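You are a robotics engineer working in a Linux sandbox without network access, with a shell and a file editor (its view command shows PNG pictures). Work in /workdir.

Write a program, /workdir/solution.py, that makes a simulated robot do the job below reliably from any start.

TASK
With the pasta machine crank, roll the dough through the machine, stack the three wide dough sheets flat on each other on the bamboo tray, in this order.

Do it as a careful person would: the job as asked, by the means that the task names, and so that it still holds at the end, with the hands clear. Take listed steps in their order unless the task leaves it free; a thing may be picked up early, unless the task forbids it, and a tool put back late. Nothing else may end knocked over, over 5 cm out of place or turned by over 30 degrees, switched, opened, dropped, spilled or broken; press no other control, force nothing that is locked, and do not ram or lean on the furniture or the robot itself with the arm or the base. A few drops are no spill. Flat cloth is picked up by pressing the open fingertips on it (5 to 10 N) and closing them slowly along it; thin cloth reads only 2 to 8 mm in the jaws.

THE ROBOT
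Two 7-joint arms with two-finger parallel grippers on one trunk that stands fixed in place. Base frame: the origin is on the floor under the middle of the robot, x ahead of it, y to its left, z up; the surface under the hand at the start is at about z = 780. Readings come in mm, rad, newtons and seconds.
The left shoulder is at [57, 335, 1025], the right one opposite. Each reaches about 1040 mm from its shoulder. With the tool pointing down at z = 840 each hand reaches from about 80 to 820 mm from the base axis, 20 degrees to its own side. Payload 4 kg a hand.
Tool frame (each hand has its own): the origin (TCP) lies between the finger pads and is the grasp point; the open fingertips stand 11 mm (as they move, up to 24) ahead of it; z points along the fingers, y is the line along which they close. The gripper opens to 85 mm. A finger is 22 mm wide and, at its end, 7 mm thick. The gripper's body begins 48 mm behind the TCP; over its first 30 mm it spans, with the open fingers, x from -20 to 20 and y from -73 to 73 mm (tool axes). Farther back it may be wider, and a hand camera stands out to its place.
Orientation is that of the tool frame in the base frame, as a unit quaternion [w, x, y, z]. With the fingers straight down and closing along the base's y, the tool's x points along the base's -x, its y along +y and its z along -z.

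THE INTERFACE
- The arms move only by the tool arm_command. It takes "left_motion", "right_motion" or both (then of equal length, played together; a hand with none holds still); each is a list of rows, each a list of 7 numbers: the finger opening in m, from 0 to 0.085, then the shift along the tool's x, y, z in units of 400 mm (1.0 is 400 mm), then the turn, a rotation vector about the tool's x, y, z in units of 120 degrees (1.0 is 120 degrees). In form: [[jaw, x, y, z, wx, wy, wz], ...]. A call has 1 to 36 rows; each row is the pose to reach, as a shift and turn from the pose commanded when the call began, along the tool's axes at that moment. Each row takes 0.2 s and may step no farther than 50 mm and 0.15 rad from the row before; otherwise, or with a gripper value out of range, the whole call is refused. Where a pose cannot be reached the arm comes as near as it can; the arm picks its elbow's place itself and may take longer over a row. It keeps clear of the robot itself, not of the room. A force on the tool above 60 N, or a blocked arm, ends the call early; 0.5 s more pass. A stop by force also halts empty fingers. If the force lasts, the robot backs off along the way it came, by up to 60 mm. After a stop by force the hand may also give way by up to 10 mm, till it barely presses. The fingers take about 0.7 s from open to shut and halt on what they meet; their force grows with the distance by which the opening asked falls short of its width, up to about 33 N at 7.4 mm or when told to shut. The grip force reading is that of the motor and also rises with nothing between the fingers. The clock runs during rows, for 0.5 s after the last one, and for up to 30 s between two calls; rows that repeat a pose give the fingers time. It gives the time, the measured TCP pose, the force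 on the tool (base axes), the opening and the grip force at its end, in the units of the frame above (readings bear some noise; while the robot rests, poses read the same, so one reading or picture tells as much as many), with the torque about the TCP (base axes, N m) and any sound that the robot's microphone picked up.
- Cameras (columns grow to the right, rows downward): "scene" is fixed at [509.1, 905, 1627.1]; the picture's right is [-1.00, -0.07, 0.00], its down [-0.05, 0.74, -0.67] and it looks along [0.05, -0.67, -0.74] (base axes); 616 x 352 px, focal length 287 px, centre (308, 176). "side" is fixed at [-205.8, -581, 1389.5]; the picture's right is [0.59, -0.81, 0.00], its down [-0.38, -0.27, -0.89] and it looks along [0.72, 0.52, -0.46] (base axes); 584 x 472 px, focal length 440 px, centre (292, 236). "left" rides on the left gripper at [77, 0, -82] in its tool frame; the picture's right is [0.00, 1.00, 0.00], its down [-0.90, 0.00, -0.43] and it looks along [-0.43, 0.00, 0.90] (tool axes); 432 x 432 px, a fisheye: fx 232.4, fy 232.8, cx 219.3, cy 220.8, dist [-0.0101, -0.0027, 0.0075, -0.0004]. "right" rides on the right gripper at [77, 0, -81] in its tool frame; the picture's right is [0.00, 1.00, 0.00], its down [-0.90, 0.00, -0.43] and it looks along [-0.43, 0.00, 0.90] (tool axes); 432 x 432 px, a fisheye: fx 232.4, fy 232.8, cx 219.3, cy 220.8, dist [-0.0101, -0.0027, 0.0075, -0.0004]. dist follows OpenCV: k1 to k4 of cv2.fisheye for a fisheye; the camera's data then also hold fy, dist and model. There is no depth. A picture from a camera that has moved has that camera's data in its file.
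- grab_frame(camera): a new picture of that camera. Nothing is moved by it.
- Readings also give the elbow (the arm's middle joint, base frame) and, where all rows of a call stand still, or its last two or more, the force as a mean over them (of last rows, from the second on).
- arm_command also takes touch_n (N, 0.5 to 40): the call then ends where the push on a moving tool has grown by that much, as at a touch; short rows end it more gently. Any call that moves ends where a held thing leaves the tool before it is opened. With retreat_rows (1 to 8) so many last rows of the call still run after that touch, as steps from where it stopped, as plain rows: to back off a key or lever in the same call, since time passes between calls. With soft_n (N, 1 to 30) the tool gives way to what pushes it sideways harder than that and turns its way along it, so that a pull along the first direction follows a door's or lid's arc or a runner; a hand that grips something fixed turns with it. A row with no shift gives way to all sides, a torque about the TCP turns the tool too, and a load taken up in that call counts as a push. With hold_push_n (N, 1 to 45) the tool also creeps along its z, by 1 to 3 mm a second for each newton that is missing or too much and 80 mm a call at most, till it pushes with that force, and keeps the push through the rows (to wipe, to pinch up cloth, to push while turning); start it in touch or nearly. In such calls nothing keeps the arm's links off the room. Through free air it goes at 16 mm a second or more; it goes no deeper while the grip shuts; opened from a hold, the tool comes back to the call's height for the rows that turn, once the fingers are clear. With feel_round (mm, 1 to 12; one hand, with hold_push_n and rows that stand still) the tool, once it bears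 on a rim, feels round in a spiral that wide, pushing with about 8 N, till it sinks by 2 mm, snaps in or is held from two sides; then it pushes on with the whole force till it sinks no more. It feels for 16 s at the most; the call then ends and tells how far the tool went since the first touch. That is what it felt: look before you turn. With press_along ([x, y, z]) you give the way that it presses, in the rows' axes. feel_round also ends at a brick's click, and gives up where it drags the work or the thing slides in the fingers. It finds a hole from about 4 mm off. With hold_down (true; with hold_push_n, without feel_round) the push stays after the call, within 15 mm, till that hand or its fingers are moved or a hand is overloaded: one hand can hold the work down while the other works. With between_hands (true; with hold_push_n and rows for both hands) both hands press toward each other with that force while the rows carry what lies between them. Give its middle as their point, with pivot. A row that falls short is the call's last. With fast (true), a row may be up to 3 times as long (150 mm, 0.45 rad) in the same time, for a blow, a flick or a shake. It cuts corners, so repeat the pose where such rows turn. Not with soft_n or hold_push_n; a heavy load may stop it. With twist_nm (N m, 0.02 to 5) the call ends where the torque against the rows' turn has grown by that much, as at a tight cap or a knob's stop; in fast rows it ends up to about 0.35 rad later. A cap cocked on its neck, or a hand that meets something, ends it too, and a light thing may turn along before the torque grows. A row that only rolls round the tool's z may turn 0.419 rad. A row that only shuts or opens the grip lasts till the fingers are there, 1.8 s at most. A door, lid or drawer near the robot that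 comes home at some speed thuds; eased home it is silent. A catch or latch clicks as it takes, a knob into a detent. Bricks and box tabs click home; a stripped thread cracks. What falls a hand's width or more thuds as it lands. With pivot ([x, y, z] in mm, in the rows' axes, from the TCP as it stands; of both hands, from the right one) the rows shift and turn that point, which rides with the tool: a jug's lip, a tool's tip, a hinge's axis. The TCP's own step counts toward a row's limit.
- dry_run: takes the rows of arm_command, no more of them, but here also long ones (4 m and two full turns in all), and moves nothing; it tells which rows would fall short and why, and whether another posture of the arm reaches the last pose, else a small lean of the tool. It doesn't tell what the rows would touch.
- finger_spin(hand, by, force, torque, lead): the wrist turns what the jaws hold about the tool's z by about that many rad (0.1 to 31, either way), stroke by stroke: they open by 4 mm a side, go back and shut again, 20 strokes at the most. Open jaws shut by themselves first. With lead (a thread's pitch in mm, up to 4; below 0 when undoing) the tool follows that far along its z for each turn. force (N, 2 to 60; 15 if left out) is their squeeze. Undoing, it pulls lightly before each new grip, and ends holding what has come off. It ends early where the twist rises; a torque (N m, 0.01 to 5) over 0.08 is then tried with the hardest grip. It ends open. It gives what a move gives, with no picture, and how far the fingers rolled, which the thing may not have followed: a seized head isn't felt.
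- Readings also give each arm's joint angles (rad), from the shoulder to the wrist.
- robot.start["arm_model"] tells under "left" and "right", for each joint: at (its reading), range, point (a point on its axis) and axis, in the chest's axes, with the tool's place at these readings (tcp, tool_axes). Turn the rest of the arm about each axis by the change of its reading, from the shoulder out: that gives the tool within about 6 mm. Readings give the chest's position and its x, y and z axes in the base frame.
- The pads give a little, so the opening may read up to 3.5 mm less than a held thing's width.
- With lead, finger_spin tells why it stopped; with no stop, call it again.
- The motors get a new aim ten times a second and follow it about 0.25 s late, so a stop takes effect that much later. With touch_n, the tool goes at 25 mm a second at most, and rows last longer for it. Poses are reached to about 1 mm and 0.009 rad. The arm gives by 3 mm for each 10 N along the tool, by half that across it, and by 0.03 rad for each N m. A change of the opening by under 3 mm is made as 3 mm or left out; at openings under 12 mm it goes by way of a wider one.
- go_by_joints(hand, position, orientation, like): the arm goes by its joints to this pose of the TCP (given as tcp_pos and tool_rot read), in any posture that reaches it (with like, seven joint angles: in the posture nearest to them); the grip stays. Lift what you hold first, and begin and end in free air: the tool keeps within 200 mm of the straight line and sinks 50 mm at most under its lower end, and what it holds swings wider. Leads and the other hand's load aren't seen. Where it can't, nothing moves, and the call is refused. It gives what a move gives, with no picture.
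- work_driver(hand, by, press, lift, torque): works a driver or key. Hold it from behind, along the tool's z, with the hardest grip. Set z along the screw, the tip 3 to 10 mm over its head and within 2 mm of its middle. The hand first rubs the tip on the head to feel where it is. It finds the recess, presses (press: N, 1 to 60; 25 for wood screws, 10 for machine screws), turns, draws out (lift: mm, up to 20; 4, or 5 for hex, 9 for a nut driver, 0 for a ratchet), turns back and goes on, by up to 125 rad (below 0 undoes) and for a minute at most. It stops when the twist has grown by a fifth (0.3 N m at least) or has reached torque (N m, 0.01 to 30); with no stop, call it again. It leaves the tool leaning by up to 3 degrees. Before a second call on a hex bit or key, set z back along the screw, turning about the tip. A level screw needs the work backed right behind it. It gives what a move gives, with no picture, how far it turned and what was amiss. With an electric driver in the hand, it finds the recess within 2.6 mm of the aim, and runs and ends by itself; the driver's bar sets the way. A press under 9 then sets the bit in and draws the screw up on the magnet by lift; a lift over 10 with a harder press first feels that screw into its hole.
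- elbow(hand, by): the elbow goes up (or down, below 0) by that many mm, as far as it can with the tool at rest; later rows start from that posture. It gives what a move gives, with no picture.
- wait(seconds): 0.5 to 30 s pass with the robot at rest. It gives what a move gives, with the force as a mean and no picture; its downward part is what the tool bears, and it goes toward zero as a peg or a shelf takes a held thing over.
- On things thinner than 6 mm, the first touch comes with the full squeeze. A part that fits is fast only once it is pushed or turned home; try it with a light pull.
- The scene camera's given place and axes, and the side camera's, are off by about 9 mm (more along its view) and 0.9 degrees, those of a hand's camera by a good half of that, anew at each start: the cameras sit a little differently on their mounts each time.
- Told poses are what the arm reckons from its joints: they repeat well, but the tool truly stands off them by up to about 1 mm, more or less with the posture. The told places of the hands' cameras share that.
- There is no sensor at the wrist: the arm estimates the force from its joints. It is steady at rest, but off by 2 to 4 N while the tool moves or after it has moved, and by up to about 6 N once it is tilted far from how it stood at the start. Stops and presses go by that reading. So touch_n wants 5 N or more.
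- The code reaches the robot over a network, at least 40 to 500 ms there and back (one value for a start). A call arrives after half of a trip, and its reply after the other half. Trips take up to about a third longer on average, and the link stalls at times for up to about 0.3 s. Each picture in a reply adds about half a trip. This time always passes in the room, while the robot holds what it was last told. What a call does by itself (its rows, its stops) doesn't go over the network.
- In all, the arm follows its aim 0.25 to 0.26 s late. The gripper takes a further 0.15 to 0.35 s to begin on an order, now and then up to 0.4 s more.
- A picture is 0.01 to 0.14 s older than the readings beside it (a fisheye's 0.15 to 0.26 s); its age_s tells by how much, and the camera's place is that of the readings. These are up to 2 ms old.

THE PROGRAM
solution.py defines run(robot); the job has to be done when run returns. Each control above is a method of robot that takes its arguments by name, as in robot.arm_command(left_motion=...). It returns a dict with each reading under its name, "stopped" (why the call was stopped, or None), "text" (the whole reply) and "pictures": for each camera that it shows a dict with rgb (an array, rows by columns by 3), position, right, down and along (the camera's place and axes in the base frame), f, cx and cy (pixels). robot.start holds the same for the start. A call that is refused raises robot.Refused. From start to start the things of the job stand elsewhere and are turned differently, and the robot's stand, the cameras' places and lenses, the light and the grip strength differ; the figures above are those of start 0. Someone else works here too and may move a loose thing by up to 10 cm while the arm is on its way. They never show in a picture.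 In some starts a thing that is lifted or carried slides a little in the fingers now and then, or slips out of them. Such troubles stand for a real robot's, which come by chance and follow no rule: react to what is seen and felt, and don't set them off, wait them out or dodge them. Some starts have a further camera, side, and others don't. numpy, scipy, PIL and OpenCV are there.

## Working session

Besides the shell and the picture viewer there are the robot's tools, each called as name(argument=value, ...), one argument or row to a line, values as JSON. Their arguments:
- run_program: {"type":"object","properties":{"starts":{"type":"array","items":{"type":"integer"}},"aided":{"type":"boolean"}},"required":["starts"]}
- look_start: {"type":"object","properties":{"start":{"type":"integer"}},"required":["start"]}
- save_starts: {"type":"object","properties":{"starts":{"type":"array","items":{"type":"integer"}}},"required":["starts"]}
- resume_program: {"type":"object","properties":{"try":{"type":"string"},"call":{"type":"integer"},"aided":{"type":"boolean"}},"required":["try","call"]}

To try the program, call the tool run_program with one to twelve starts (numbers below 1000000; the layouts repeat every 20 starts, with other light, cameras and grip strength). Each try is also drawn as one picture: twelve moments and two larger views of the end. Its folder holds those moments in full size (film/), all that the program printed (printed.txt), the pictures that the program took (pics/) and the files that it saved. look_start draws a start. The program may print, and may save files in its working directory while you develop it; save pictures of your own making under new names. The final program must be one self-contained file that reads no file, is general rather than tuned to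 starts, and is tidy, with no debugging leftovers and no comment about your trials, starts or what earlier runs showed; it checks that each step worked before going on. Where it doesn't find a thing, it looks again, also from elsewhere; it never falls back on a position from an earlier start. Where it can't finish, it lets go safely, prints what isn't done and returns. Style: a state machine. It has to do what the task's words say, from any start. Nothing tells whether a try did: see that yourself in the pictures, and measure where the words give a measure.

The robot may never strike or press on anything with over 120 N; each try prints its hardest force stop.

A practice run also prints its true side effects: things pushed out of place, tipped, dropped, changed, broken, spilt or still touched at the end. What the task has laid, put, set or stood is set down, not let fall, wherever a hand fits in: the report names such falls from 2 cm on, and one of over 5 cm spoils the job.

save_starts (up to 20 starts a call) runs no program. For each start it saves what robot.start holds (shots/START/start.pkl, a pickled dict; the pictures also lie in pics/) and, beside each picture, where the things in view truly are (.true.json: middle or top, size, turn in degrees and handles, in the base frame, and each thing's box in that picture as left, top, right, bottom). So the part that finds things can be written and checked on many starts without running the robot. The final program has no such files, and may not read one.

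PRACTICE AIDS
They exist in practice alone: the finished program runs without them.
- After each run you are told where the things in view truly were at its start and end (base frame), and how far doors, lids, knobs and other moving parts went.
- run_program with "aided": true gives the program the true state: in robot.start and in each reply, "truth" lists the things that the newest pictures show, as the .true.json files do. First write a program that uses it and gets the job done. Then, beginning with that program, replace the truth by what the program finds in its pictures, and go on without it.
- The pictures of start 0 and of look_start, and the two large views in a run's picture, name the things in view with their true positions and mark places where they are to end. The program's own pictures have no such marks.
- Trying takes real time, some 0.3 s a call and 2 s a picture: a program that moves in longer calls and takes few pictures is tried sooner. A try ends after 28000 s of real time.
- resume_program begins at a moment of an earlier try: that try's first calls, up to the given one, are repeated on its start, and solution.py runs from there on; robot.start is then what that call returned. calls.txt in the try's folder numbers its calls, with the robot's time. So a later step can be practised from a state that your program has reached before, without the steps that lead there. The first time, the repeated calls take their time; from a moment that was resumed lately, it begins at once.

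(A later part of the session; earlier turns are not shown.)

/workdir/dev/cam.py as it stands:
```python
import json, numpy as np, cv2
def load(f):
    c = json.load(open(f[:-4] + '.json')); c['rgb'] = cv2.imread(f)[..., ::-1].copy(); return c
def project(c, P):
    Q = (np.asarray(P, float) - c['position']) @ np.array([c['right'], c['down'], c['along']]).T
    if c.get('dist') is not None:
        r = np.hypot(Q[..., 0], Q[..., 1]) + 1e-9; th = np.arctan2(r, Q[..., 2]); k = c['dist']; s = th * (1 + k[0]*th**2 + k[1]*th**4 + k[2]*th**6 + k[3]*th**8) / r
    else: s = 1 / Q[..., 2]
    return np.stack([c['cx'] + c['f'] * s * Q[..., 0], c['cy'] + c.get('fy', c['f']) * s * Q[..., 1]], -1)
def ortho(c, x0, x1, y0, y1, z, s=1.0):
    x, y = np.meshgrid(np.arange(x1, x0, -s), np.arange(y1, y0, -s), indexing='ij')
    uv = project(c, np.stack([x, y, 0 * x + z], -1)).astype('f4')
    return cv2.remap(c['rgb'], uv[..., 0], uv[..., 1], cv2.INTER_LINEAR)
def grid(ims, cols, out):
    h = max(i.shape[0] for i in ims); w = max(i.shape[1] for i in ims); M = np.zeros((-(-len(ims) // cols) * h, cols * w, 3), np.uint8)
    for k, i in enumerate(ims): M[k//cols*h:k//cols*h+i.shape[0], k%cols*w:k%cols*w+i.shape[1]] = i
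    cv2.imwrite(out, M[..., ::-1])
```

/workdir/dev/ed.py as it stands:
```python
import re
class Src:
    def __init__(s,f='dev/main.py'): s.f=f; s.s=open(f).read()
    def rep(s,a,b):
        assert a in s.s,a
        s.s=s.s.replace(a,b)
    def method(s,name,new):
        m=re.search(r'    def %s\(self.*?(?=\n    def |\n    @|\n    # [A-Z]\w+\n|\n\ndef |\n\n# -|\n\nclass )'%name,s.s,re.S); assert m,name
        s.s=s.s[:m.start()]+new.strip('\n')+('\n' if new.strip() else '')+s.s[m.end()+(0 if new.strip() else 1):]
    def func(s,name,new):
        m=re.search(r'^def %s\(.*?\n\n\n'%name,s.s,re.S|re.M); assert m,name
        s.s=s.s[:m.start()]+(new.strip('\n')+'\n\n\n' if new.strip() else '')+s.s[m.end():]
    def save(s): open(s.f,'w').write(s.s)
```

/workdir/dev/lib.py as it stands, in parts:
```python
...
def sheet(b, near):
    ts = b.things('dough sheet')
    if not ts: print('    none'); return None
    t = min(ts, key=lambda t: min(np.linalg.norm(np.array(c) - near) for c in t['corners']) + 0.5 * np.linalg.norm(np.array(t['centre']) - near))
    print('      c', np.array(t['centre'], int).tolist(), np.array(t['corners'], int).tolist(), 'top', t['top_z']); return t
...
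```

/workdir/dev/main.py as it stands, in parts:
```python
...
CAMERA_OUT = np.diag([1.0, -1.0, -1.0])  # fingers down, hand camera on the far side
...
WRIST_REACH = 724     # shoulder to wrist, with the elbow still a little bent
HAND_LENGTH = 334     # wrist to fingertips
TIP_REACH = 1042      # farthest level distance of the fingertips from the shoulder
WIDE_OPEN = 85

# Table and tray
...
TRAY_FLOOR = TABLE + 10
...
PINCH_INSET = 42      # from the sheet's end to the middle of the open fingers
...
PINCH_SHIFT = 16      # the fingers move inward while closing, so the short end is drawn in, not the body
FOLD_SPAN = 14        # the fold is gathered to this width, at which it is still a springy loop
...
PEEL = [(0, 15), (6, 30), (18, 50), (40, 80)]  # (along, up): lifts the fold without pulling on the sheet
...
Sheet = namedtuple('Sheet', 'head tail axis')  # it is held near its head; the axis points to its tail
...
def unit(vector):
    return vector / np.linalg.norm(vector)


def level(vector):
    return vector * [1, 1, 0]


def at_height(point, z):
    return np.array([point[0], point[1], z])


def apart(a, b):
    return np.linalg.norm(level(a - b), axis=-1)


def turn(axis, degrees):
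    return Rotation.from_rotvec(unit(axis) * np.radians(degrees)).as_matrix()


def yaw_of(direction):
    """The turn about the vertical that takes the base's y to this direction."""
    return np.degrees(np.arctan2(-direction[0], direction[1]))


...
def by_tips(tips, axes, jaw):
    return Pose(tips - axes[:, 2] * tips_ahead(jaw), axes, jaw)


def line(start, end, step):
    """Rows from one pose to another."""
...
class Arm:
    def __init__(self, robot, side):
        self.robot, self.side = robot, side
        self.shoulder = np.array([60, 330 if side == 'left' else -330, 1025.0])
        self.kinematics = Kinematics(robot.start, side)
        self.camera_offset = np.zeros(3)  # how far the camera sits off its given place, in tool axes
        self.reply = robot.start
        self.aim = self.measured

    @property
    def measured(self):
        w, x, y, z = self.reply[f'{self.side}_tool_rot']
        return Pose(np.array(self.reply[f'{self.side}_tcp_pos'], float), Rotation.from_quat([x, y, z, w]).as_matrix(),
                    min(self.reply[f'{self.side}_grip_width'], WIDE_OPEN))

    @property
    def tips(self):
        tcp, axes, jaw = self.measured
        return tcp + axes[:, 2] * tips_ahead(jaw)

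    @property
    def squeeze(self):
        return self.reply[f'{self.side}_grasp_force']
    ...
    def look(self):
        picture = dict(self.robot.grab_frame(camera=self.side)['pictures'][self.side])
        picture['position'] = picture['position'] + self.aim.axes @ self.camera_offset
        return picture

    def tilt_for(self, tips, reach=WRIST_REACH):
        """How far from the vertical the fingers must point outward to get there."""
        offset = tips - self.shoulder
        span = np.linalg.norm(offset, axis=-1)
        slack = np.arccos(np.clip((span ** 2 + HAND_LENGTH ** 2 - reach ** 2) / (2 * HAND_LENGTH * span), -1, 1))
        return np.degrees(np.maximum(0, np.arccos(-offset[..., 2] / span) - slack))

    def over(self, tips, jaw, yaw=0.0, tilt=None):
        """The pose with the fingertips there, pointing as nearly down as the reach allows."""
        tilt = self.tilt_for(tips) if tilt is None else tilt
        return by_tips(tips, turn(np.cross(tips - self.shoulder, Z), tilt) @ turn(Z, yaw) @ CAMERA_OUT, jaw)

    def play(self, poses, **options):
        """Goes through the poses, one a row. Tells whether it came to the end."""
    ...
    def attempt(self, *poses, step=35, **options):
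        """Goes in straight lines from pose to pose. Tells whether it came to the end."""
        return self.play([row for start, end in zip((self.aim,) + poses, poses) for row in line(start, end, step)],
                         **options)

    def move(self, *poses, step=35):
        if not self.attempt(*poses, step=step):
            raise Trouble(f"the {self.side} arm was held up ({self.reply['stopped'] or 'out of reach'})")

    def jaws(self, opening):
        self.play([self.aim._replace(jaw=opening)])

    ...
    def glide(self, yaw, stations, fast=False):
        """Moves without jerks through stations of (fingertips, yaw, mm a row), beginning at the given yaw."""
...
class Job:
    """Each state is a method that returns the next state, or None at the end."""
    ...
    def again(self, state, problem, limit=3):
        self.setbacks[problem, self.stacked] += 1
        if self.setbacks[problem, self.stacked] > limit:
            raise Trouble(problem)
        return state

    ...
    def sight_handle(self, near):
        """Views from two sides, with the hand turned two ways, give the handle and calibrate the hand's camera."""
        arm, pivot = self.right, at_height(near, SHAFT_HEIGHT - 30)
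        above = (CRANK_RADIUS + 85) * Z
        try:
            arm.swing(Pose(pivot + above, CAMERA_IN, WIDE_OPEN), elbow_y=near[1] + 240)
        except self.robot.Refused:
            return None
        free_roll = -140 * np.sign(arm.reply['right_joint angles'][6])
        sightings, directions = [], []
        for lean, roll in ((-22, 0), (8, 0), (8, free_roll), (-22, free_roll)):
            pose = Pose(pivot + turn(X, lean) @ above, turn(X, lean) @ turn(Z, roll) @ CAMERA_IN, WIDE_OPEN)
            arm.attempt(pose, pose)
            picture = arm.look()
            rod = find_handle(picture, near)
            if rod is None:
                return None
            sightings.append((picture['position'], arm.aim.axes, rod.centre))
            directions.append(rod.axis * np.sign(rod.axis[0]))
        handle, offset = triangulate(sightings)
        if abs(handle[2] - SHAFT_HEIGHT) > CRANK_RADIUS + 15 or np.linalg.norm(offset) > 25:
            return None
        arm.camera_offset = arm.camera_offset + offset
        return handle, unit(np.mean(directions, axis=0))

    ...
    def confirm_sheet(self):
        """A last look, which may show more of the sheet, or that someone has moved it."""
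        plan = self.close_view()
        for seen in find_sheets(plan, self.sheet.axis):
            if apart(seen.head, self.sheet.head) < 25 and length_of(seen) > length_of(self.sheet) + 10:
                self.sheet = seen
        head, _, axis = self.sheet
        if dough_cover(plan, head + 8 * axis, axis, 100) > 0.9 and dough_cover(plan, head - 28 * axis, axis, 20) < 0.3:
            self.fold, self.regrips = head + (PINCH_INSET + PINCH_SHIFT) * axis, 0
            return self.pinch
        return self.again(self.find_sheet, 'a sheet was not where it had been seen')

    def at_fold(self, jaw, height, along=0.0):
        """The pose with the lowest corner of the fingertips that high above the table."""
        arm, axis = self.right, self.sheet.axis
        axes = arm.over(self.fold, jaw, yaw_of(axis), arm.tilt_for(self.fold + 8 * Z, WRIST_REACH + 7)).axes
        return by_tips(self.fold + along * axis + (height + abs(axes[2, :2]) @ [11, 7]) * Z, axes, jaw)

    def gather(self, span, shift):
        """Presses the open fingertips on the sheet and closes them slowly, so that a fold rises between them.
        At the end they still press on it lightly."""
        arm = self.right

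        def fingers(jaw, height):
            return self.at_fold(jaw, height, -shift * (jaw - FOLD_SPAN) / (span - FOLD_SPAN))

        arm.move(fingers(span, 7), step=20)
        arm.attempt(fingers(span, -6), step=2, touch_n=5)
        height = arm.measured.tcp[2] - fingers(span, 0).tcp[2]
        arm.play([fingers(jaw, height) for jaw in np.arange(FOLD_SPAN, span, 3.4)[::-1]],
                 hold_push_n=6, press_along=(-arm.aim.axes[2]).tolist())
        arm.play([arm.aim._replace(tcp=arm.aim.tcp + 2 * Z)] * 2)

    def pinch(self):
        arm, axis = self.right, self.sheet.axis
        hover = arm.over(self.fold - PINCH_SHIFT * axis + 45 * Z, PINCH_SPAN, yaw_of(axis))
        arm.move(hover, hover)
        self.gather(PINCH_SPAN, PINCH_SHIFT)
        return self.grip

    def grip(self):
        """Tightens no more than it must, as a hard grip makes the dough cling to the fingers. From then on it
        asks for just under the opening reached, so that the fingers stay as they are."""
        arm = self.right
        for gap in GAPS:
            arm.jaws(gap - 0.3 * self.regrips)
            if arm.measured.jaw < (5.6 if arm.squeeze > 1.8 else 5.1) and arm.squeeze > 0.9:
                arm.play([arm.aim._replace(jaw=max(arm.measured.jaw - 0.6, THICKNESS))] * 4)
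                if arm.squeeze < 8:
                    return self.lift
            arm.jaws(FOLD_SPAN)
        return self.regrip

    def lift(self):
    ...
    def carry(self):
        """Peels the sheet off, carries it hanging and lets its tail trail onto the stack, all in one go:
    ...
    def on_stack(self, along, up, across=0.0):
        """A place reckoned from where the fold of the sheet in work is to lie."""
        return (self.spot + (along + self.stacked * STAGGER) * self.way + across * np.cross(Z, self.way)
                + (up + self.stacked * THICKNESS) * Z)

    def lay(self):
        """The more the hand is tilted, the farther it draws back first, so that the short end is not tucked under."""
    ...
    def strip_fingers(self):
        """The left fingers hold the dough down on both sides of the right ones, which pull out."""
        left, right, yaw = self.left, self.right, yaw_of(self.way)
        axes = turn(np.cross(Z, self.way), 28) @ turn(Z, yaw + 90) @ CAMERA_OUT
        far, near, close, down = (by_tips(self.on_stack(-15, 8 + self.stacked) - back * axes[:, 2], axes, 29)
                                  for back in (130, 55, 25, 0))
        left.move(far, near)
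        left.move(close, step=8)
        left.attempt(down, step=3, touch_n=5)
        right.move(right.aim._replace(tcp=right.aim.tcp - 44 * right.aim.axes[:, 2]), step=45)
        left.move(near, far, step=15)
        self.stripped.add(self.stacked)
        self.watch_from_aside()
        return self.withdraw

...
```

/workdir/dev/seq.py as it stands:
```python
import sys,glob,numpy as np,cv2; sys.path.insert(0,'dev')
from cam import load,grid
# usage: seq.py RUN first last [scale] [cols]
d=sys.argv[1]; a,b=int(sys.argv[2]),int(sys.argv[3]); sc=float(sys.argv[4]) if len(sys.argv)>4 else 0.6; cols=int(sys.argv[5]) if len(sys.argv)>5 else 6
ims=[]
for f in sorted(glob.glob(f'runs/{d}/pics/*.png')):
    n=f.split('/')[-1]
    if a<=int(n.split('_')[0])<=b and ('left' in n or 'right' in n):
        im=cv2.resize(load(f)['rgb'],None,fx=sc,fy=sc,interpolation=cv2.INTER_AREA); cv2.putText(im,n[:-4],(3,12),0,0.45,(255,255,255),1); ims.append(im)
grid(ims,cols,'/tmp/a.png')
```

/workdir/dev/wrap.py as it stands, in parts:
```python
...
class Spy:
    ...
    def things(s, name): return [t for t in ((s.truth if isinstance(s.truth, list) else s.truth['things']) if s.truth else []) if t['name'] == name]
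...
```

View /tmp/a.png

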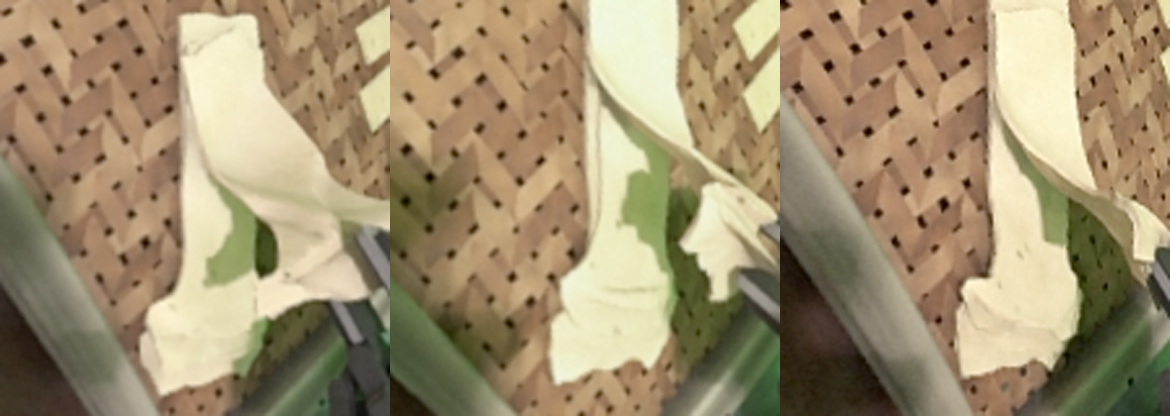

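```bash
cd /workdir && grep -h STUCK runs/053_start*/printed.txt | cut -c1-150; cat > dev/res4.py <<'EOF'

# ---- dev: resume at the hover before a pinch; variants come from a queue
def resumed(robot, stacked, length=196):
    j = Job(robot); j.stacked = stacked; j.rolled = True; a = j.right
    j.way = unit(level(j.left.aim.axes[:, 0])); j.spot = np.zeros(3)
    j.spot = at_height(j.left.tips - j.on_stack(-20, 150, 210), TRAY_FLOOR)
    axis = unit(level(-a.aim.axes[:, 1])); j.fold = at_height(a.tips, 780) + 16 * axis; head = j.fold - 58 * axis
    j.sheet = Sheet(head, head + length * axis, axis); a.aim = a.over(j.fold - 16 * axis + 45 * Z, 58, yaw_of(axis))
    return j
def run(robot):
    try: run_(Spy(robot))
    except Exception: print(traceback.format_exc()[-600:])
    raise SystemExit('probe only')
def run_(robot):
    import glob
    j = resumed(robot, 2); a = j.right; axis = j.sheet.axis; yaw = yaw_of(axis); T0 = time.time()
    first, *Q = open('/workdir/dev/queue.txt').read().strip().split('\n')
    n = max(int(d.split('/')[-1].split('_')[0]) for d in glob.glob('/workdir/runs/*'))
    code = Q[min(max(n - int(first), 0), len(Q) - 1)]; print(n, code)
    def wg(t=''): print(t, f'{a.measured.jaw}/{a.squeeze}', end=' ')
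    def top(): a.look(); return max(t['top_z'] for t in robot.things('dough sheet'))
    def gather(): j.gather(58, 16); wg('gather')
    def probe():
        a.jaws(20); a.move(a.over(a.tips + 50 * Z + 8 * unit(level(-a.aim.axes[:, 1])), 20, yaw_of(-a.aim.axes[:, 1])), step=15)
        t = top(); print('STUCK' if t > a.tips[2] - 14 else 'free', int(t - a.tips[2]), end=' ')
    def up(d): a.move(a.aim._replace(tcp=a.aim.tcp + d * Z))
    peel = [(j.fold + k * axis + z * Z, yaw, 18) for k, z in PEEL]
    def down(): a.glide(yaw, peel[2:0:-1] + [(j.fold + 14 * Z, yaw, 18)])
    def full(): j.lift(); wg('lift'); j.dough_at_fingers = lambda: True; j.carry(); wg('carry'); j.lay(); probe()
    exec(code, {**globals(), **locals()}); print(f'wall{time.time() - T0:.0f}')
EOF
cat > dev/queue.txt <<'EOF'
56
gather(); j.grip(); full()
gather(); j.grip(); up(9); probe()
EOF
cat dev/main.py dev/wrap.py dev/res4.py > solution.py
```

```text
V3 h2 2.1 F1 h1.8 F5 2.0/17.0 | 2.9/1.5 d-5.6 2.9/1.5 STUCK freed 0 
V3 h1 2.8 F3 h1.9 F7 1.9/19.5 [6.2]4.5/6.5:1.2 | 4.5/5.5 d-4.5 4.5/5.1 STUCK freed 0 
V1 t2 1.6 F-0 h1.7 F7 7.2/1.3 F6 [7]6.4/1.1:1.2 [6.2]1.3/12.1:2.1 | 2.9/1.8 d-4.7 2.9/2.0 STUCK                                                       
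V1 t2 1.2 F0 h1.2 F6 6.0/2.9 F6 [7]6.8/0.1:1.7 [6.2]4.0/2.4:1.2 | 4.0/1.2 d-5.6 4.0/1.3 STUCK                                                         
```

resume_program(
  try="055_start169",
  call=76,
  aided=true,
)

```text
start 169: the program crashed; ended at 205 s after 13 calls; force stops 0; side effects: dough sheet is still touched; picture: runs/056_start169/film.png
truly, at the start (base frame, mm): pasta machine crank middle [503.0, -395.0, 871.0], turned to -0.0 degrees (shut 0.0, open 360.0); flattened dough piece middle [532.0, -447.0, 901.0]; dough sheet middle [804.0, -176.0, 782.0]; dough sheet middle [740.0, -185.0, 782.0]; dough sheet middle [676.0, -185.0, 782.0]; bamboo tray middle [672.0, 536.0, 796.0], turned -86.0 degrees; dough lump middle [616.0, 174.0, 827.0]; floury dough bowl middle [608.0, 158.0, 827.0], turned -90.0 degrees; purple spatula middle [522.0, -196.0, 784.0], turned -151.0 degrees; dough ball middle [797.0, 205.0, 797.0]; plain roller middle [566.0, -448.0, 880.0], turned to -0.0 degrees (shut 0.0, open 360.0); dough ball middle [811.0, 157.0, 797.0]; left wide noodle roller middle [563.0, -499.0, 887.0], turned to 0.0 degrees (shut 0.0, open 360.0); dough ball middle [853.0, 211.0, 796.0]; thickness dial middle [668.0, -436.0, 880.0], turned to 45.0 degrees (shut 0.0, open 270.0); right wide noodle roller middle [562.0, -516.0, 887.0], turned to 0.0 degrees (shut 0.0, open 360.0)
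truly, at the end (base frame, mm): pasta machine crank middle [503.0, -395.0, 871.0], turned to -0.0 degrees (shut 0.0, open 360.0); flattened dough piece middle [532.0, -447.0, 901.0]; dough sheet middle [550.0, 469.0, 817.0]; dough sheet middle [548.0, 457.0, 796.0]; dough sheet middle [554.0, 463.0, 792.0]; bamboo tray middle [672.0, 536.0, 796.0], turned -86.0 degrees; dough lump middle [616.0, 174.0, 827.0]; floury dough bowl middle [608.0, 158.0, 827.0], turned -90.0 degrees; rested dough strip middle [799.0, 480.0, 791.0], its own corners [[709.0, 488.0, 790.0], [712.0, 458.0, 790.0], [888.0, 473.0, 791.0], [885.0, 504.0, 791.0]], 100% lying open; rested dough strip middle [808.0, 405.0, 791.0], its own corners [[724.0, 417.0, 791.0], [726.0, 388.0, 791.0], [892.0, 394.0, 790.0], [890.0, 422.0, 791.0]], 100% lying open; rested dough strip middle [816.0, 443.0, 791.0], its own corners [[741.0, 452.0, 790.0], [743.0, 426.0, 790.0], [892.0, 436.0, 790.0], [889.0, 462.0, 790.0]], 100% lying open; rested dough strip middle [807.0, 519.0, 791.0], its own corners [[727.0, 529.0, 790.0], [729.0, 502.0, 791.0], [886.0, 510.0, 791.0], [884.0, 537.0, 791.0]], 100% lying open; dough ball middle [797.0, 205.0, 797.0]; dough ball middle [811.0, 157.0, 797.0]; dough ball middle [853.0, 211.0, 796.0]; dough ball middle [859.0, 155.0, 795.0]
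truly, parts that move: pasta machine crank turns from 0 (shut) to 360 (open) degrees: -0 at the start, -0 to -0 on the way, -0 at the end; plain roller turns from 0 (shut) to 360 (open) degrees: -0 at the start, -0 to -0 on the way, -0 at the end; left wide noodle roller turns from 0 (shut) to 360 (open) degrees: 0 at the start, 0 to 0 on the way, 0 at the end; thickness dial turns from 0 (shut) to 270 (open) degrees: 45 at the start, 45 to 45 on the way, 45 at the end; right wide noodle roller turns from 0 (shut) to 360 (open) degrees: 0 at the start, 0 to 0 on the way, 0 at the end; left fine noodle roller turns from 0 (shut) to 360 (open) degrees: 0 at the start, 0 to 0 on the way, 0 at the end; right fine noodle roller turns from 0 (shut) to 360 (open) degrees: 0 at the start, 0 to 0 on the way, 0 at the end
56 gather(); j.grip(); full()
gather 13.3/0.9 [5.4]4.2/3.3 lift 3.4/2.2 carry 3.4/2.0 STUCK 12 wall165
probe only
```

resume_program(
  try="055_start169",
  call=76,
  aided=true,
)

```text
start 169: the program crashed; ended at 192 s after 10 calls; force stops 0; side effects: dough sheet is still touched; picture: runs/057_start169/film.png
truly, at the start (base frame, mm): pasta machine crank middle [503.0, -395.0, 871.0], turned to -0.0 degrees (shut 0.0, open 360.0); flattened dough piece middle [532.0, -447.0, 901.0]; dough sheet middle [804.0, -176.0, 782.0]; dough sheet middle [740.0, -185.0, 782.0]; dough sheet middle [676.0, -185.0, 782.0]; bamboo tray middle [672.0, 536.0, 796.0], turned -86.0 degrees; dough lump middle [616.0, 174.0, 827.0]; floury dough bowl middle [608.0, 158.0, 827.0], turned -90.0 degrees; purple spatula middle [522.0, -196.0, 784.0], turned -151.0 degrees; dough ball middle [797.0, 205.0, 797.0]; plain roller middle [566.0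, -448.0, 880.0], turned to -0.0 degrees (shut 0.0, open 360.0); dough ball middle [811.0, 157.0, 797.0]; left wide noodle roller middle [563.0, -499.0, 887.0], turned to 0.0 degrees (shut 0.0, open 360.0); dough ball middle [853.0, 211.0, 796.0]; thickness dial middle [668.0, -436.0, 880.0], turned to 45.0 degrees (shut 0.0, open 270.0); right wide noodle roller middle [562.0, -516.0, 887.0], turned to 0.0 degrees (shut 0.0, open 360.0)
truly, at the end (base frame, mm): pasta machine crank middle [503.0, -395.0, 871.0], turned to -0.0 degrees (shut 0.0, open 360.0); flattened dough piece middle [532.0, -447.0, 901.0]; dough sheet middle [802.0, -170.0, 801.0]; dough sheet middle [549.0, 458.0, 796.0]; dough sheet middle [555.0, 464.0, 792.0]; bamboo tray middle [672.0, 536.0, 796.0], turned -86.0 degrees; dough ball middle [864.0, 7.0, 795.0]; dough ball middle [910.0, 15.0, 795.0]; margarine lid middle [865.0, -462.0, 866.0], turned -65.0 degrees; thickness dial middle [668.0, -436.0, 880.0], turned to 45.0 degrees (shut 0.0, open 270.0); purple spatula middle [522.0, -196.0, 784.0], turned -151.0 degrees; dough ball middle [862.0, 61.0, 795.0]; blue plastic basin middle [814.0, -486.0, 829.0], turned -90.0 degrees; baking powder tub middle [750.0, -485.0, 835.0], turned 100.0 degrees; baking powder lid middle [750.0, -485.0, 884.0], turned 100.0 degrees; dough ball middle [909.0, 63.0, 796.0]
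truly, parts that move: pasta machine crank turns from 0 (shut) to 360 (open) degrees: -0 at the start, -0 to -0 on the way, -0 at the end; plain roller turns from 0 (shut) to 360 (open) degrees: -0 at the start, -0 to -0 on the way, -0 at the end; left wide noodle roller turns from 0 (shut) to 360 (open) degrees: 0 at the start, 0 to 0 on the way, 0 at the end; thickness dial turns from 0 (shut) to 270 (open) degrees: 45 at the start, 45 to 45 on the way, 45 at the end; right wide noodle roller turns from 0 (shut) to 360 (open) degrees: 0 at the start, 0 to 0 on the way, 0 at the end
57 gather(); j.grip(); up(9); probe()
gather 13.7/1.0 [5.4]4.9/4.5 STUCK 7 wall57
probe only
```

```bash
cd /workdir; cat > /tmp/e.py <<'EOF'
import sys; sys.path.insert(0,'dev')
from ed import Src
s=Src()
s.rep('''TIP_REACH = 1042      # farthest level distance of the fingertips from the shoulder
''','''TIP_REACH = 1042      # farthest level distance of the fingertips from the shoulder
UPRIGHT_REACH = 717   # the same with the fingers pointing straight down at the table
''')
s.rep('''            self.fold, self.regrips = head + (PINCH_INSET + PINCH_SHIFT) * axis, 0
            return self.pinch
        return self.again(self.find_sheet, 'a sheet was not where it had been seen')
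''','''            self.fold, self.regrips = head + (PINCH_INSET + PINCH_SHIFT) * axis, 0
            return self.pinch if apart(self.fold, self.right.shoulder) < UPRIGHT_REACH else self.draw_near
        return self.again(self.find_sheet, 'a sheet was not where it had been seen')

    def draw_near(self):
        """Slides the sheet to where it can be pinched with an upright hand: a tilted fingertip's corner hooks it."""
        arm, (head, tail, axis) = self.right, self.sheet
        middle, yaw = (head + tail) / 2, yaw_of(axis) - 90 * np.sign(arm.wrist_roll)
        pull = (apart(self.fold, arm.shoulder) - UPRIGHT_REACH + 25) * np.cross(Z, axis)
        hover, near, down = (arm.over(middle + up * Z, FOLD_SPAN, yaw) for up in (60, 9, -5))
        arm.move(hover, hover)
        arm.move(near, step=20)
        arm.attempt(down, step=2, touch_n=5)
        arm.press(line(arm.aim, arm.over(arm.tips + pull, FOLD_SPAN, yaw), 5), 5)
        arm.move(arm.over(middle + pull + 60 * Z, FOLD_SPAN, yaw), step=20)
        self.sheet = Sheet(head + pull, tail + pull, axis)
        return self.again(self.find_sheet, 'a sheet could not be drawn within reach')
''')
s.rep('''    @property
    def arrived(self):''','''    @property
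    def wrist_roll(self):
        return self.reply[f'{self.side}_joint angles'][6]

    @property
    def arrived(self):''')
s.rep("np.sign(arm.reply['right_joint angles'][6])","np.sign(arm.wrist_roll)")
s.rep('''    def jaws(self, opening):''','''    def press(self, poses, force):
        """Goes through the poses while it presses down with that force."""
        self.play(poses, hold_push_n=force, press_along=(-self.aim.axes[2]).tolist())

    def jaws(self, opening):''')
s.rep('''        arm.play([fingers(jaw, height) for jaw in np.arange(FOLD_SPAN, span, 3.4)[::-1]],
                 hold_push_n=6, press_along=(-arm.aim.axes[2]).tolist())
''','''        arm.press([fingers(jaw, height) for jaw in np.arange(FOLD_SPAN, span, 3.4)[::-1]], 6)
''')
s.save()
EOF
python3 /tmp/e.py; python3 dev/lint.py dev/main.py
python3 - <<'EOF'
s=open('/workdir/dev/res4.py').read()
s=s.replace("    exec(code,","""    def S(): a.look(); return max(robot.things('dough sheet'), key=lambda t: t['centre'][0])
    def drag():
        s0 = S(); print('fold', j.fold, 'yaw', round(yaw, 1), 'roll', a.wrist_roll, s0['corners']); j.draw_near(); s1 = S(); print('roll', a.wrist_roll, s1['corners'], s1['top_z'])
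        c0, c1 = (np.array(sorted(s['corners'], key=lambda c: c[1])) for s in (s0, s1))
        d = c1 - c0; j.fold = j.fold + level(0.7 * d[:2].mean(0) + 0.3 * d[2:].mean(0)); print('fold', j.fold)
    exec(code,""")
open('/workdir/dev/res4.py','w').write(s)
EOF
cat > dev/queue.txt <<'EOF'
58
drag(); j.pinch(); j.grip(); up(9); probe()
EOF
cat dev/main.py dev/wrap.py dev/res4.py > solution.py
```

```text
unused def run
```

resume_program(
  try="055_start169",
  call=76,
  aided=true,
)

```text
start 169: the program crashed; ended at 207 s after 18 calls; force stops 0; side effects: none; picture: runs/058_start169/film.png
truly, at the start (base frame, mm): pasta machine crank middle [503.0, -395.0, 871.0], turned to -0.0 degrees (shut 0.0, open 360.0); flattened dough piece middle [532.0, -447.0, 901.0]; dough sheet middle [804.0, -176.0, 782.0]; dough sheet middle [740.0, -185.0, 782.0]; dough sheet middle [676.0, -185.0, 782.0]; bamboo tray middle [672.0, 536.0, 796.0], turned -86.0 degrees; dough lump middle [616.0, 174.0, 827.0]; floury dough bowl middle [608.0, 158.0, 827.0], turned -90.0 degrees; purple spatula middle [522.0, -196.0, 784.0], turned -151.0 degrees; dough ball middle [797.0, 205.0, 797.0]; plain roller middle [566.0, -448.0, 880.0], turned to -0.0 degrees (shut 0.0, open 360.0); dough ball middle [811.0, 157.0, 797.0]; left wide noodle roller middle [563.0, -499.0, 887.0], turned to 0.0 degrees (shut 0.0, open 360.0); dough ball middle [853.0, 211.0, 796.0]; thickness dial middle [668.0, -436.0, 880.0], turned to 45.0 degrees (shut 0.0, open 270.0); right wide noodle roller middle [562.0, -516.0, 887.0], turned to 0.0 degrees (shut 0.0, open 360.0)
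truly, at the end (base frame, mm): pasta machine crank middle [503.0, -395.0, 871.0], turned to -0.0 degrees (shut 0.0, open 360.0); flattened dough piece middle [532.0, -447.0, 901.0]; dough sheet middle [773.0, -172.0, 782.0]; dough sheet middle [549.0, 458.0, 796.0]; dough sheet middle [555.0, 464.0, 792.0]; bamboo tray middle [672.0, 536.0, 796.0], turned -86.0 degrees; dough ball middle [864.0, 7.0, 795.0]; dough ball middle [910.0, 15.0, 795.0]; thickness dial middle [668.0, -436.0, 880.0], turned to 45.0 degrees (shut 0.0, open 270.0); margarine lid middle [865.0, -462.0, 866.0], turned -65.0 degrees; purple spatula middle [522.0, -196.0, 784.0], turned -151.0 degrees; dough ball middle [862.0, 61.0, 795.0]; baking powder tub middle [750.0, -485.0, 835.0], turned 100.0 degrees; blue plastic basin middle [814.0, -486.0, 829.0], turned -90.0 degrees; baking powder lid middle [750.0, -485.0, 884.0], turned 100.0 degrees; dough ball middle [909.0, 63.0, 796.0]
truly, parts that move: pasta machine crank turns from 0 (shut) to 360 (open) degrees: -0 at the start, -0 to -0 on the way, -0 at the end; plain roller turns from 0 (shut) to 360 (open) degrees: -0 at the start, -0 to -0 on the way, -0 at the end; left wide noodle roller turns from 0 (shut) to 360 (open) degrees: 0 at the start, 0 to 0 on the way, 0 at the end; thickness dial turns from 0 (shut) to 270 (open) degrees: 45 at the start, 45 to 45 on the way, 45 at the end; right wide noodle roller turns from 0 (shut) to 360 (open) degrees: 0 at the start, 0 to 0 on the way, 0 at the end
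58 drag(); j.pinch(); j.grip(); up(9); probe()
fold [ 805.7 -214.3  780. ] yaw 1.0 roll -0.098 [[832.0, -267.0, 782.0], [824.0, -70.0, 782.0], [779.0, -85.0, 781.0], [774.0, -258.0, 782.0]]
roll 1.344 [[820.0, -252.0, 781.0], [822.0, -87.0, 782.0], [769.0, -83.0, 782.0], [768.0, -268.0, 782.0]] 783.0
fold [ 797.6 -214.8  780. ]
[5.4]5.3/2.4 free -24 wall134
probe only
```

```bash
cd /workdir && python3 dev/seq.py 058_start169 0 999 1.0 3; ls runs/058_start169/pics/*.png
```

```text
runs/058_start169/pics/100_right.png
runs/058_start169/pics/107_right.png
runs/058_start169/pics/120_right.png
```

View /tmp/a.png

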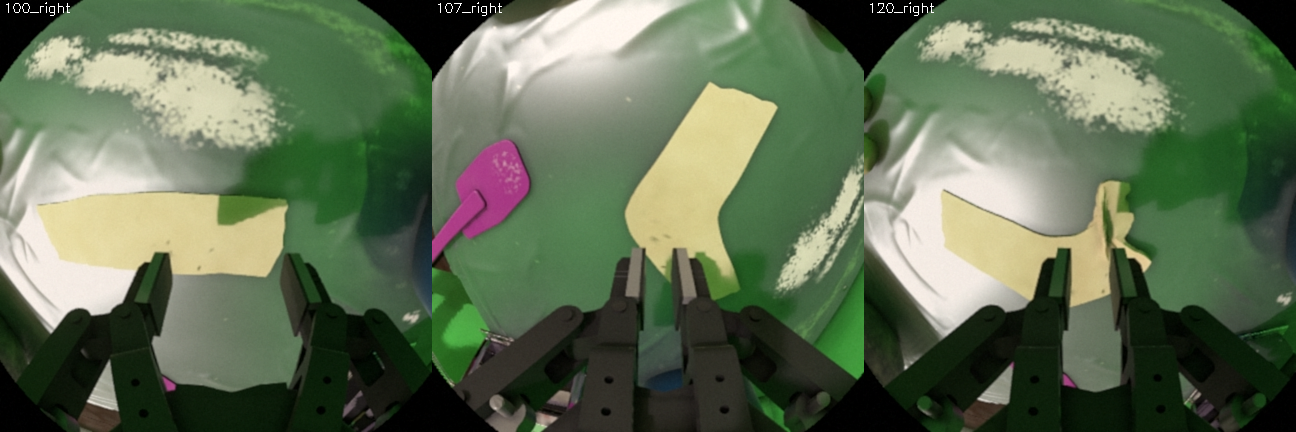

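```bash
cd /workdir; cat > /tmp/e.py <<'EOF'
import sys; sys.path.insert(0,'dev')
from ed import Src
s=Src()
s.method('draw_near','''
    def draw_near(self):
        """Slides the sheet to where it can be pinched with an upright hand: a tilted fingertip's corner hooks it.
        It is drawn at two places, as it would bend at one."""
        arm, (head, tail, axis) = self.right, self.sheet
        middle = (head + tail) / 2
        pull = (apart(self.fold, arm.shoulder) - UPRIGHT_REACH + 15) * np.cross(Z, axis)

        def fingers(tips):
            axes = turn(-axis, arm.tilt_for(tips, WRIST_REACH + 6)) @ turn(Z, yaw_of(axis)) @ CAMERA_OUT
            return by_tips(tips, axes, WIDE_OPEN)

        hover = arm.over(middle + 45 * Z, WIDE_OPEN, yaw_of(axis))
        arm.move(hover, hover, fingers(middle + 9 * Z), step=20)
        arm.attempt(fingers(middle - 5 * Z), step=2, touch_n=5)
        arm.press(line(arm.aim, fingers(arm.tips + pull), 6), 5)
        arm.move(fingers(middle + pull + 45 * Z), step=20)
        self.sheet = Sheet(head + pull, tail + pull, axis)
        return self.again(self.find_sheet, 'a sheet could not be drawn within reach')
''')
s.rep('''    @property
    def wrist_roll(self):
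        return self.reply[f'{self.side}_joint angles'][6]

''','')
s.rep("np.sign(arm.wrist_roll)","np.sign(arm.reply['right_joint angles'][6])")
s.save()
EOF
python3 /tmp/e.py; python3 dev/lint.py dev/main.py
sed -i "s/'roll', a.wrist_roll, //g" dev/res4.py
cat > dev/queue.txt <<'EOF'
59
drag(); j.pinch(); j.grip(); up(9); probe()
EOF
cat dev/main.py dev/wrap.py dev/res4.py > solution.py
```

```text
unused def run
```

resume_program(
  try="055_start169",
  call=76,
  aided=true,
)

```text
start 169: the program crashed; ended at 202 s after 17 calls; force stops 0; side effects: none; picture: runs/059_start169/film.png
truly, at the start (base frame, mm): pasta machine crank middle [503.0, -395.0, 871.0], turned to -0.0 degrees (shut 0.0, open 360.0); flattened dough piece middle [532.0, -447.0, 901.0]; dough sheet middle [804.0, -176.0, 782.0]; dough sheet middle [740.0, -185.0, 782.0]; dough sheet middle [676.0, -185.0, 782.0]; bamboo tray middle [672.0, 536.0, 796.0], turned -86.0 degrees; dough lump middle [616.0, 174.0, 827.0]; floury dough bowl middle [608.0, 158.0, 827.0], turned -90.0 degrees; purple spatula middle [522.0, -196.0, 784.0], turned -151.0 degrees; dough ball middle [797.0, 205.0, 797.0]; plain roller middle [566.0, -448.0, 880.0], turned to -0.0 degrees (shut 0.0, open 360.0); dough ball middle [811.0, 157.0, 797.0]; left wide noodle roller middle [563.0, -499.0, 887.0], turned to 0.0 degrees (shut 0.0, open 360.0); dough ball middle [853.0, 211.0, 796.0]; thickness dial middle [668.0, -436.0, 880.0], turned to 45.0 degrees (shut 0.0, open 270.0); right wide noodle roller middle [562.0, -516.0, 887.0], turned to 0.0 degrees (shut 0.0, open 360.0)
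truly, at the end (base frame, mm): pasta machine crank middle [503.0, -395.0, 871.0], turned to -0.0 degrees (shut 0.0, open 360.0); flattened dough piece middle [532.0, -447.0, 901.0]; dough sheet middle [761.0, -172.0, 782.0]; dough sheet middle [549.0, 458.0, 796.0]; dough sheet middle [555.0, 464.0, 792.0]; bamboo tray middle [672.0, 536.0, 796.0], turned -86.0 degrees; purple spatula middle [522.0, -196.0, 784.0], turned -151.0 degrees; dough ball middle [864.0, 7.0, 795.0]; thickness dial middle [668.0, -436.0, 880.0], turned to 45.0 degrees (shut 0.0, open 270.0); margarine lid middle [865.0, -462.0, 866.0], turned -65.0 degrees; dough ball middle [910.0, 15.0, 795.0]; baking powder tub middle [750.0, -485.0, 835.0], turned 100.0 degrees; baking powder lid middle [750.0, -485.0, 884.0], turned 100.0 degrees; blue plastic basin middle [814.0, -486.0, 829.0], turned -90.0 degrees; dough ball middle [862.0, 61.0, 795.0]; tapioca flour middle [816.0, -512.0, 829.0]
truly, parts that move: pasta machine crank turns from 0 (shut) to 360 (open) degrees: -0 at the start, -0 to -0 on the way, -0 at the end; plain roller turns from 0 (shut) to 360 (open) degrees: -0 at the start, -0 to -0 on the way, -0 at the end; left wide noodle roller turns from 0 (shut) to 360 (open) degrees: 0 at the start, 0 to 0 on the way, 0 at the end; thickness dial turns from 0 (shut) to 270 (open) degrees: 45 at the start, 45 to 45 on the way, 45 at the end; right wide noodle roller turns from 0 (shut) to 360 (open) degrees: 0 at the start, 0 to 0 on the way, 0 at the end
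59 drag(); j.pinch(); j.grip(); up(9); probe()
fold [ 805.7 -214.3  780. ] yaw 1.0 [[832.0, -267.0, 782.0], [824.0, -70.0, 782.0], [779.0, -85.0, 781.0], [774.0, -258.0, 782.0]]
[[794.0, -266.0, 782.0], [789.0, -73.0, 782.0], [738.0, -85.0, 782.0], [736.0, -266.0, 782.0]] 783.0
fold [ 767.7 -217.2  780. ]
[5.4]4.6/1.7 free -27 wall105
probe only
```

```bash
cd /workdir && python3 dev/seq.py 059_start169 0 999 1.0 3
```

```text
(no output)
```

View /tmp/a.png

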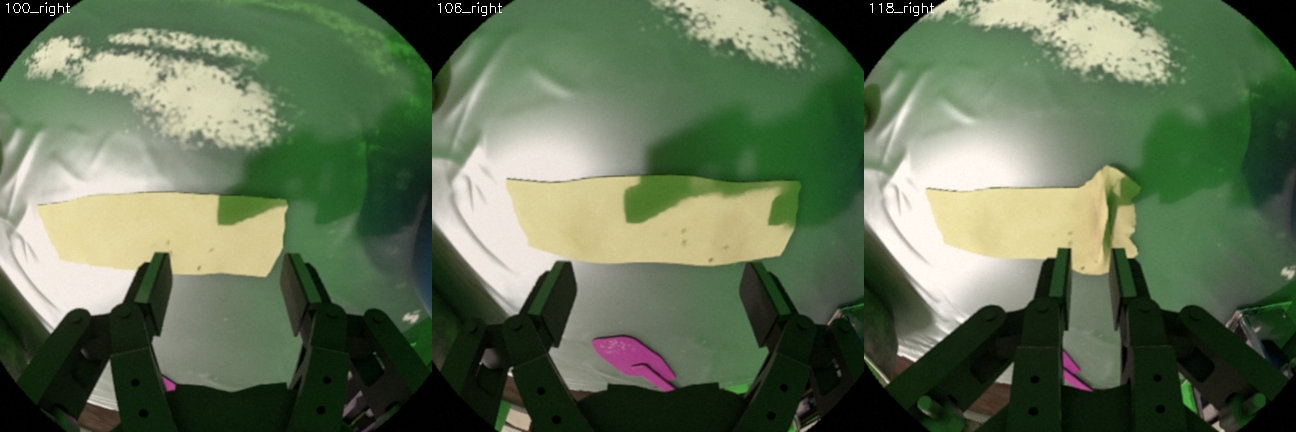

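```bash
cd /workdir; grep -ohE "lift [0-9.]+/[0-9.]+ (lifted[0-9]+ )?(<<[^>]*>> )?carry [0-9.]+/[0-9.]+" runs/0[2-5]*/printed.txt | sed 's/lift //' | sort -n | tail -22 | tr '\n' ';'; echo; echo; grep -ohE "\] ?[0-9.]+/[0-9.]+ lift [0-9.]+/0\.[0-9]+ .{0,40}" runs/0[3-5]*/printed.txt | sort | head -40; echo; grep -h LOST runs/05*/printed.txt | cut -c1-200; grep -ohE "\| [56]\.[0-9]/[0-9.]+ d[-0-9.]+ [0-9./]+( LOST)?" runs/053*/printed.txt
```

```text
4.4/0.9 carry 4.4/0.7;4.4/1.1 carry 4.4/0.4;4.4/1.1 carry 4.4/1.0;4.4/1.2 carry 3.9/0.8;4.4/1.2 carry 4.4/1.5;4.4/1.3 carry 4.4/0.4;4.4/1.3 carry 4.4/0.9;4.4/1.4 carry 4.4/0.9;4.4/1.5 carry 4.1/1.1;4.4/1.5 carry 4.4/0.9;4.4/1.6 carry 4.4/1.6;4.5/1.1 carry 4.5/0.8;4.5/1.5 carry 4.0/1.6;4.5/1.9 carry 4.0/1.0;4.6/1.3 carry 4.6/0.7;4.8/0.7 carry 4.8/0.9;4.8/0.9 carry 4.4/0.8;4.8/1.1 carry 4.4/1.0;4.8/1.1 carry 4.5/0.5;4.8/1.1 carry 4.5/1.0;4.8/1.3 carry 4.8/0.6;4.9/0.8 carry 4.3/0.9;

]4.3/1.4 lift 4.3/0.5 carry 4.0/0.9 lay 4.0/1.0 #154 lifted0 r
]4.8/1.6 lift 4.8/0.7 carry 4.8/0.9 lay 4.4/0.4 #128 lifted0 r
]4.8/2.7 lift 4.4/0.9 carry 4.4/0.7 lay 20.1/0.1 #87 lifted0 w
]4.9/1.6 lift 4.3/0.7 same [5.8]5.7/1.2 [5.0]3.5/2.5 lift 3.5/
]5.1/2.0 lift 4.9/0.8 carry 4.3/0.9 lay 19.7/0.1 #41 lifted0 w
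]5.2/2.6 lift 4.8/0.9 carry 4.4/0.8 lay 20.4/0.0 #122 lifted0 

V1 t2 1.3 F-1 h0.9 F7 6.5/2.0 F7 [7]7.3/0.0:2.0 [6.2]5.9/0.1:2.5 [5.5]2.7/0.1:2.5 [4.5]4.9/0.1:2.1 << row 5   the held thing left the tool; t>> | 4.9/0.3 d0.0 4.9/0.3 LOST                             
| 5.1/1.1 d-4.0 5.1/0.8
| 5.1/1.1 d-4.8 4.8/0.8
| 5.1/0.4 d-6.8 5.1/0.8
```

```bash
cd /workdir && cat > /tmp/e.py <<'EOF'
import sys; sys.path.insert(0,'dev')
from ed import Src
s=Src()
s.rep("UPRIGHT_REACH = 717 ","UPRIGHT_REACH = 724 ")
s.rep("UPRIGHT_REACH + 15)","UPRIGHT_REACH + 26)")
s.rep("if arm.measured.jaw < (5.6 if arm.squeeze > 1.8 else 5.1) and arm.squeeze > 0.9:","if arm.measured.jaw < 5.45 and arm.squeeze > 0.9:")
s.rep('''    def move(self, *poses, step=35):
        if not self.attempt(*poses, step=step):''','''    def move(self, *poses, **options):
        if not self.attempt(*poses, **options):''')
s.rep("        left.move(near, far, step=15)\n","        left.move(near, far, step=15, touch_n=20)\n")
s.method('at_fold','''
    def at_fold(self, jaw, height, along=0.0):
        axis = self.sheet.axis
        return self.right.over(self.fold + along * axis + height * Z, jaw, yaw_of(axis), tilt=0)
''')
s.save()
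EOF
python3 /tmp/e.py; python3 dev/lint.py dev/main.py; cp dev/main.py solution.py; cp dev/main.py dev/main_v4.py; python3 - <<'EOF'
import numpy as np
for h in (2,8,14): print(np.hypot(724, 780+h+334-1025))
EOF
```

```text
unused def run
729.6965122569793
730.4690274063645
731.2899561733362
```

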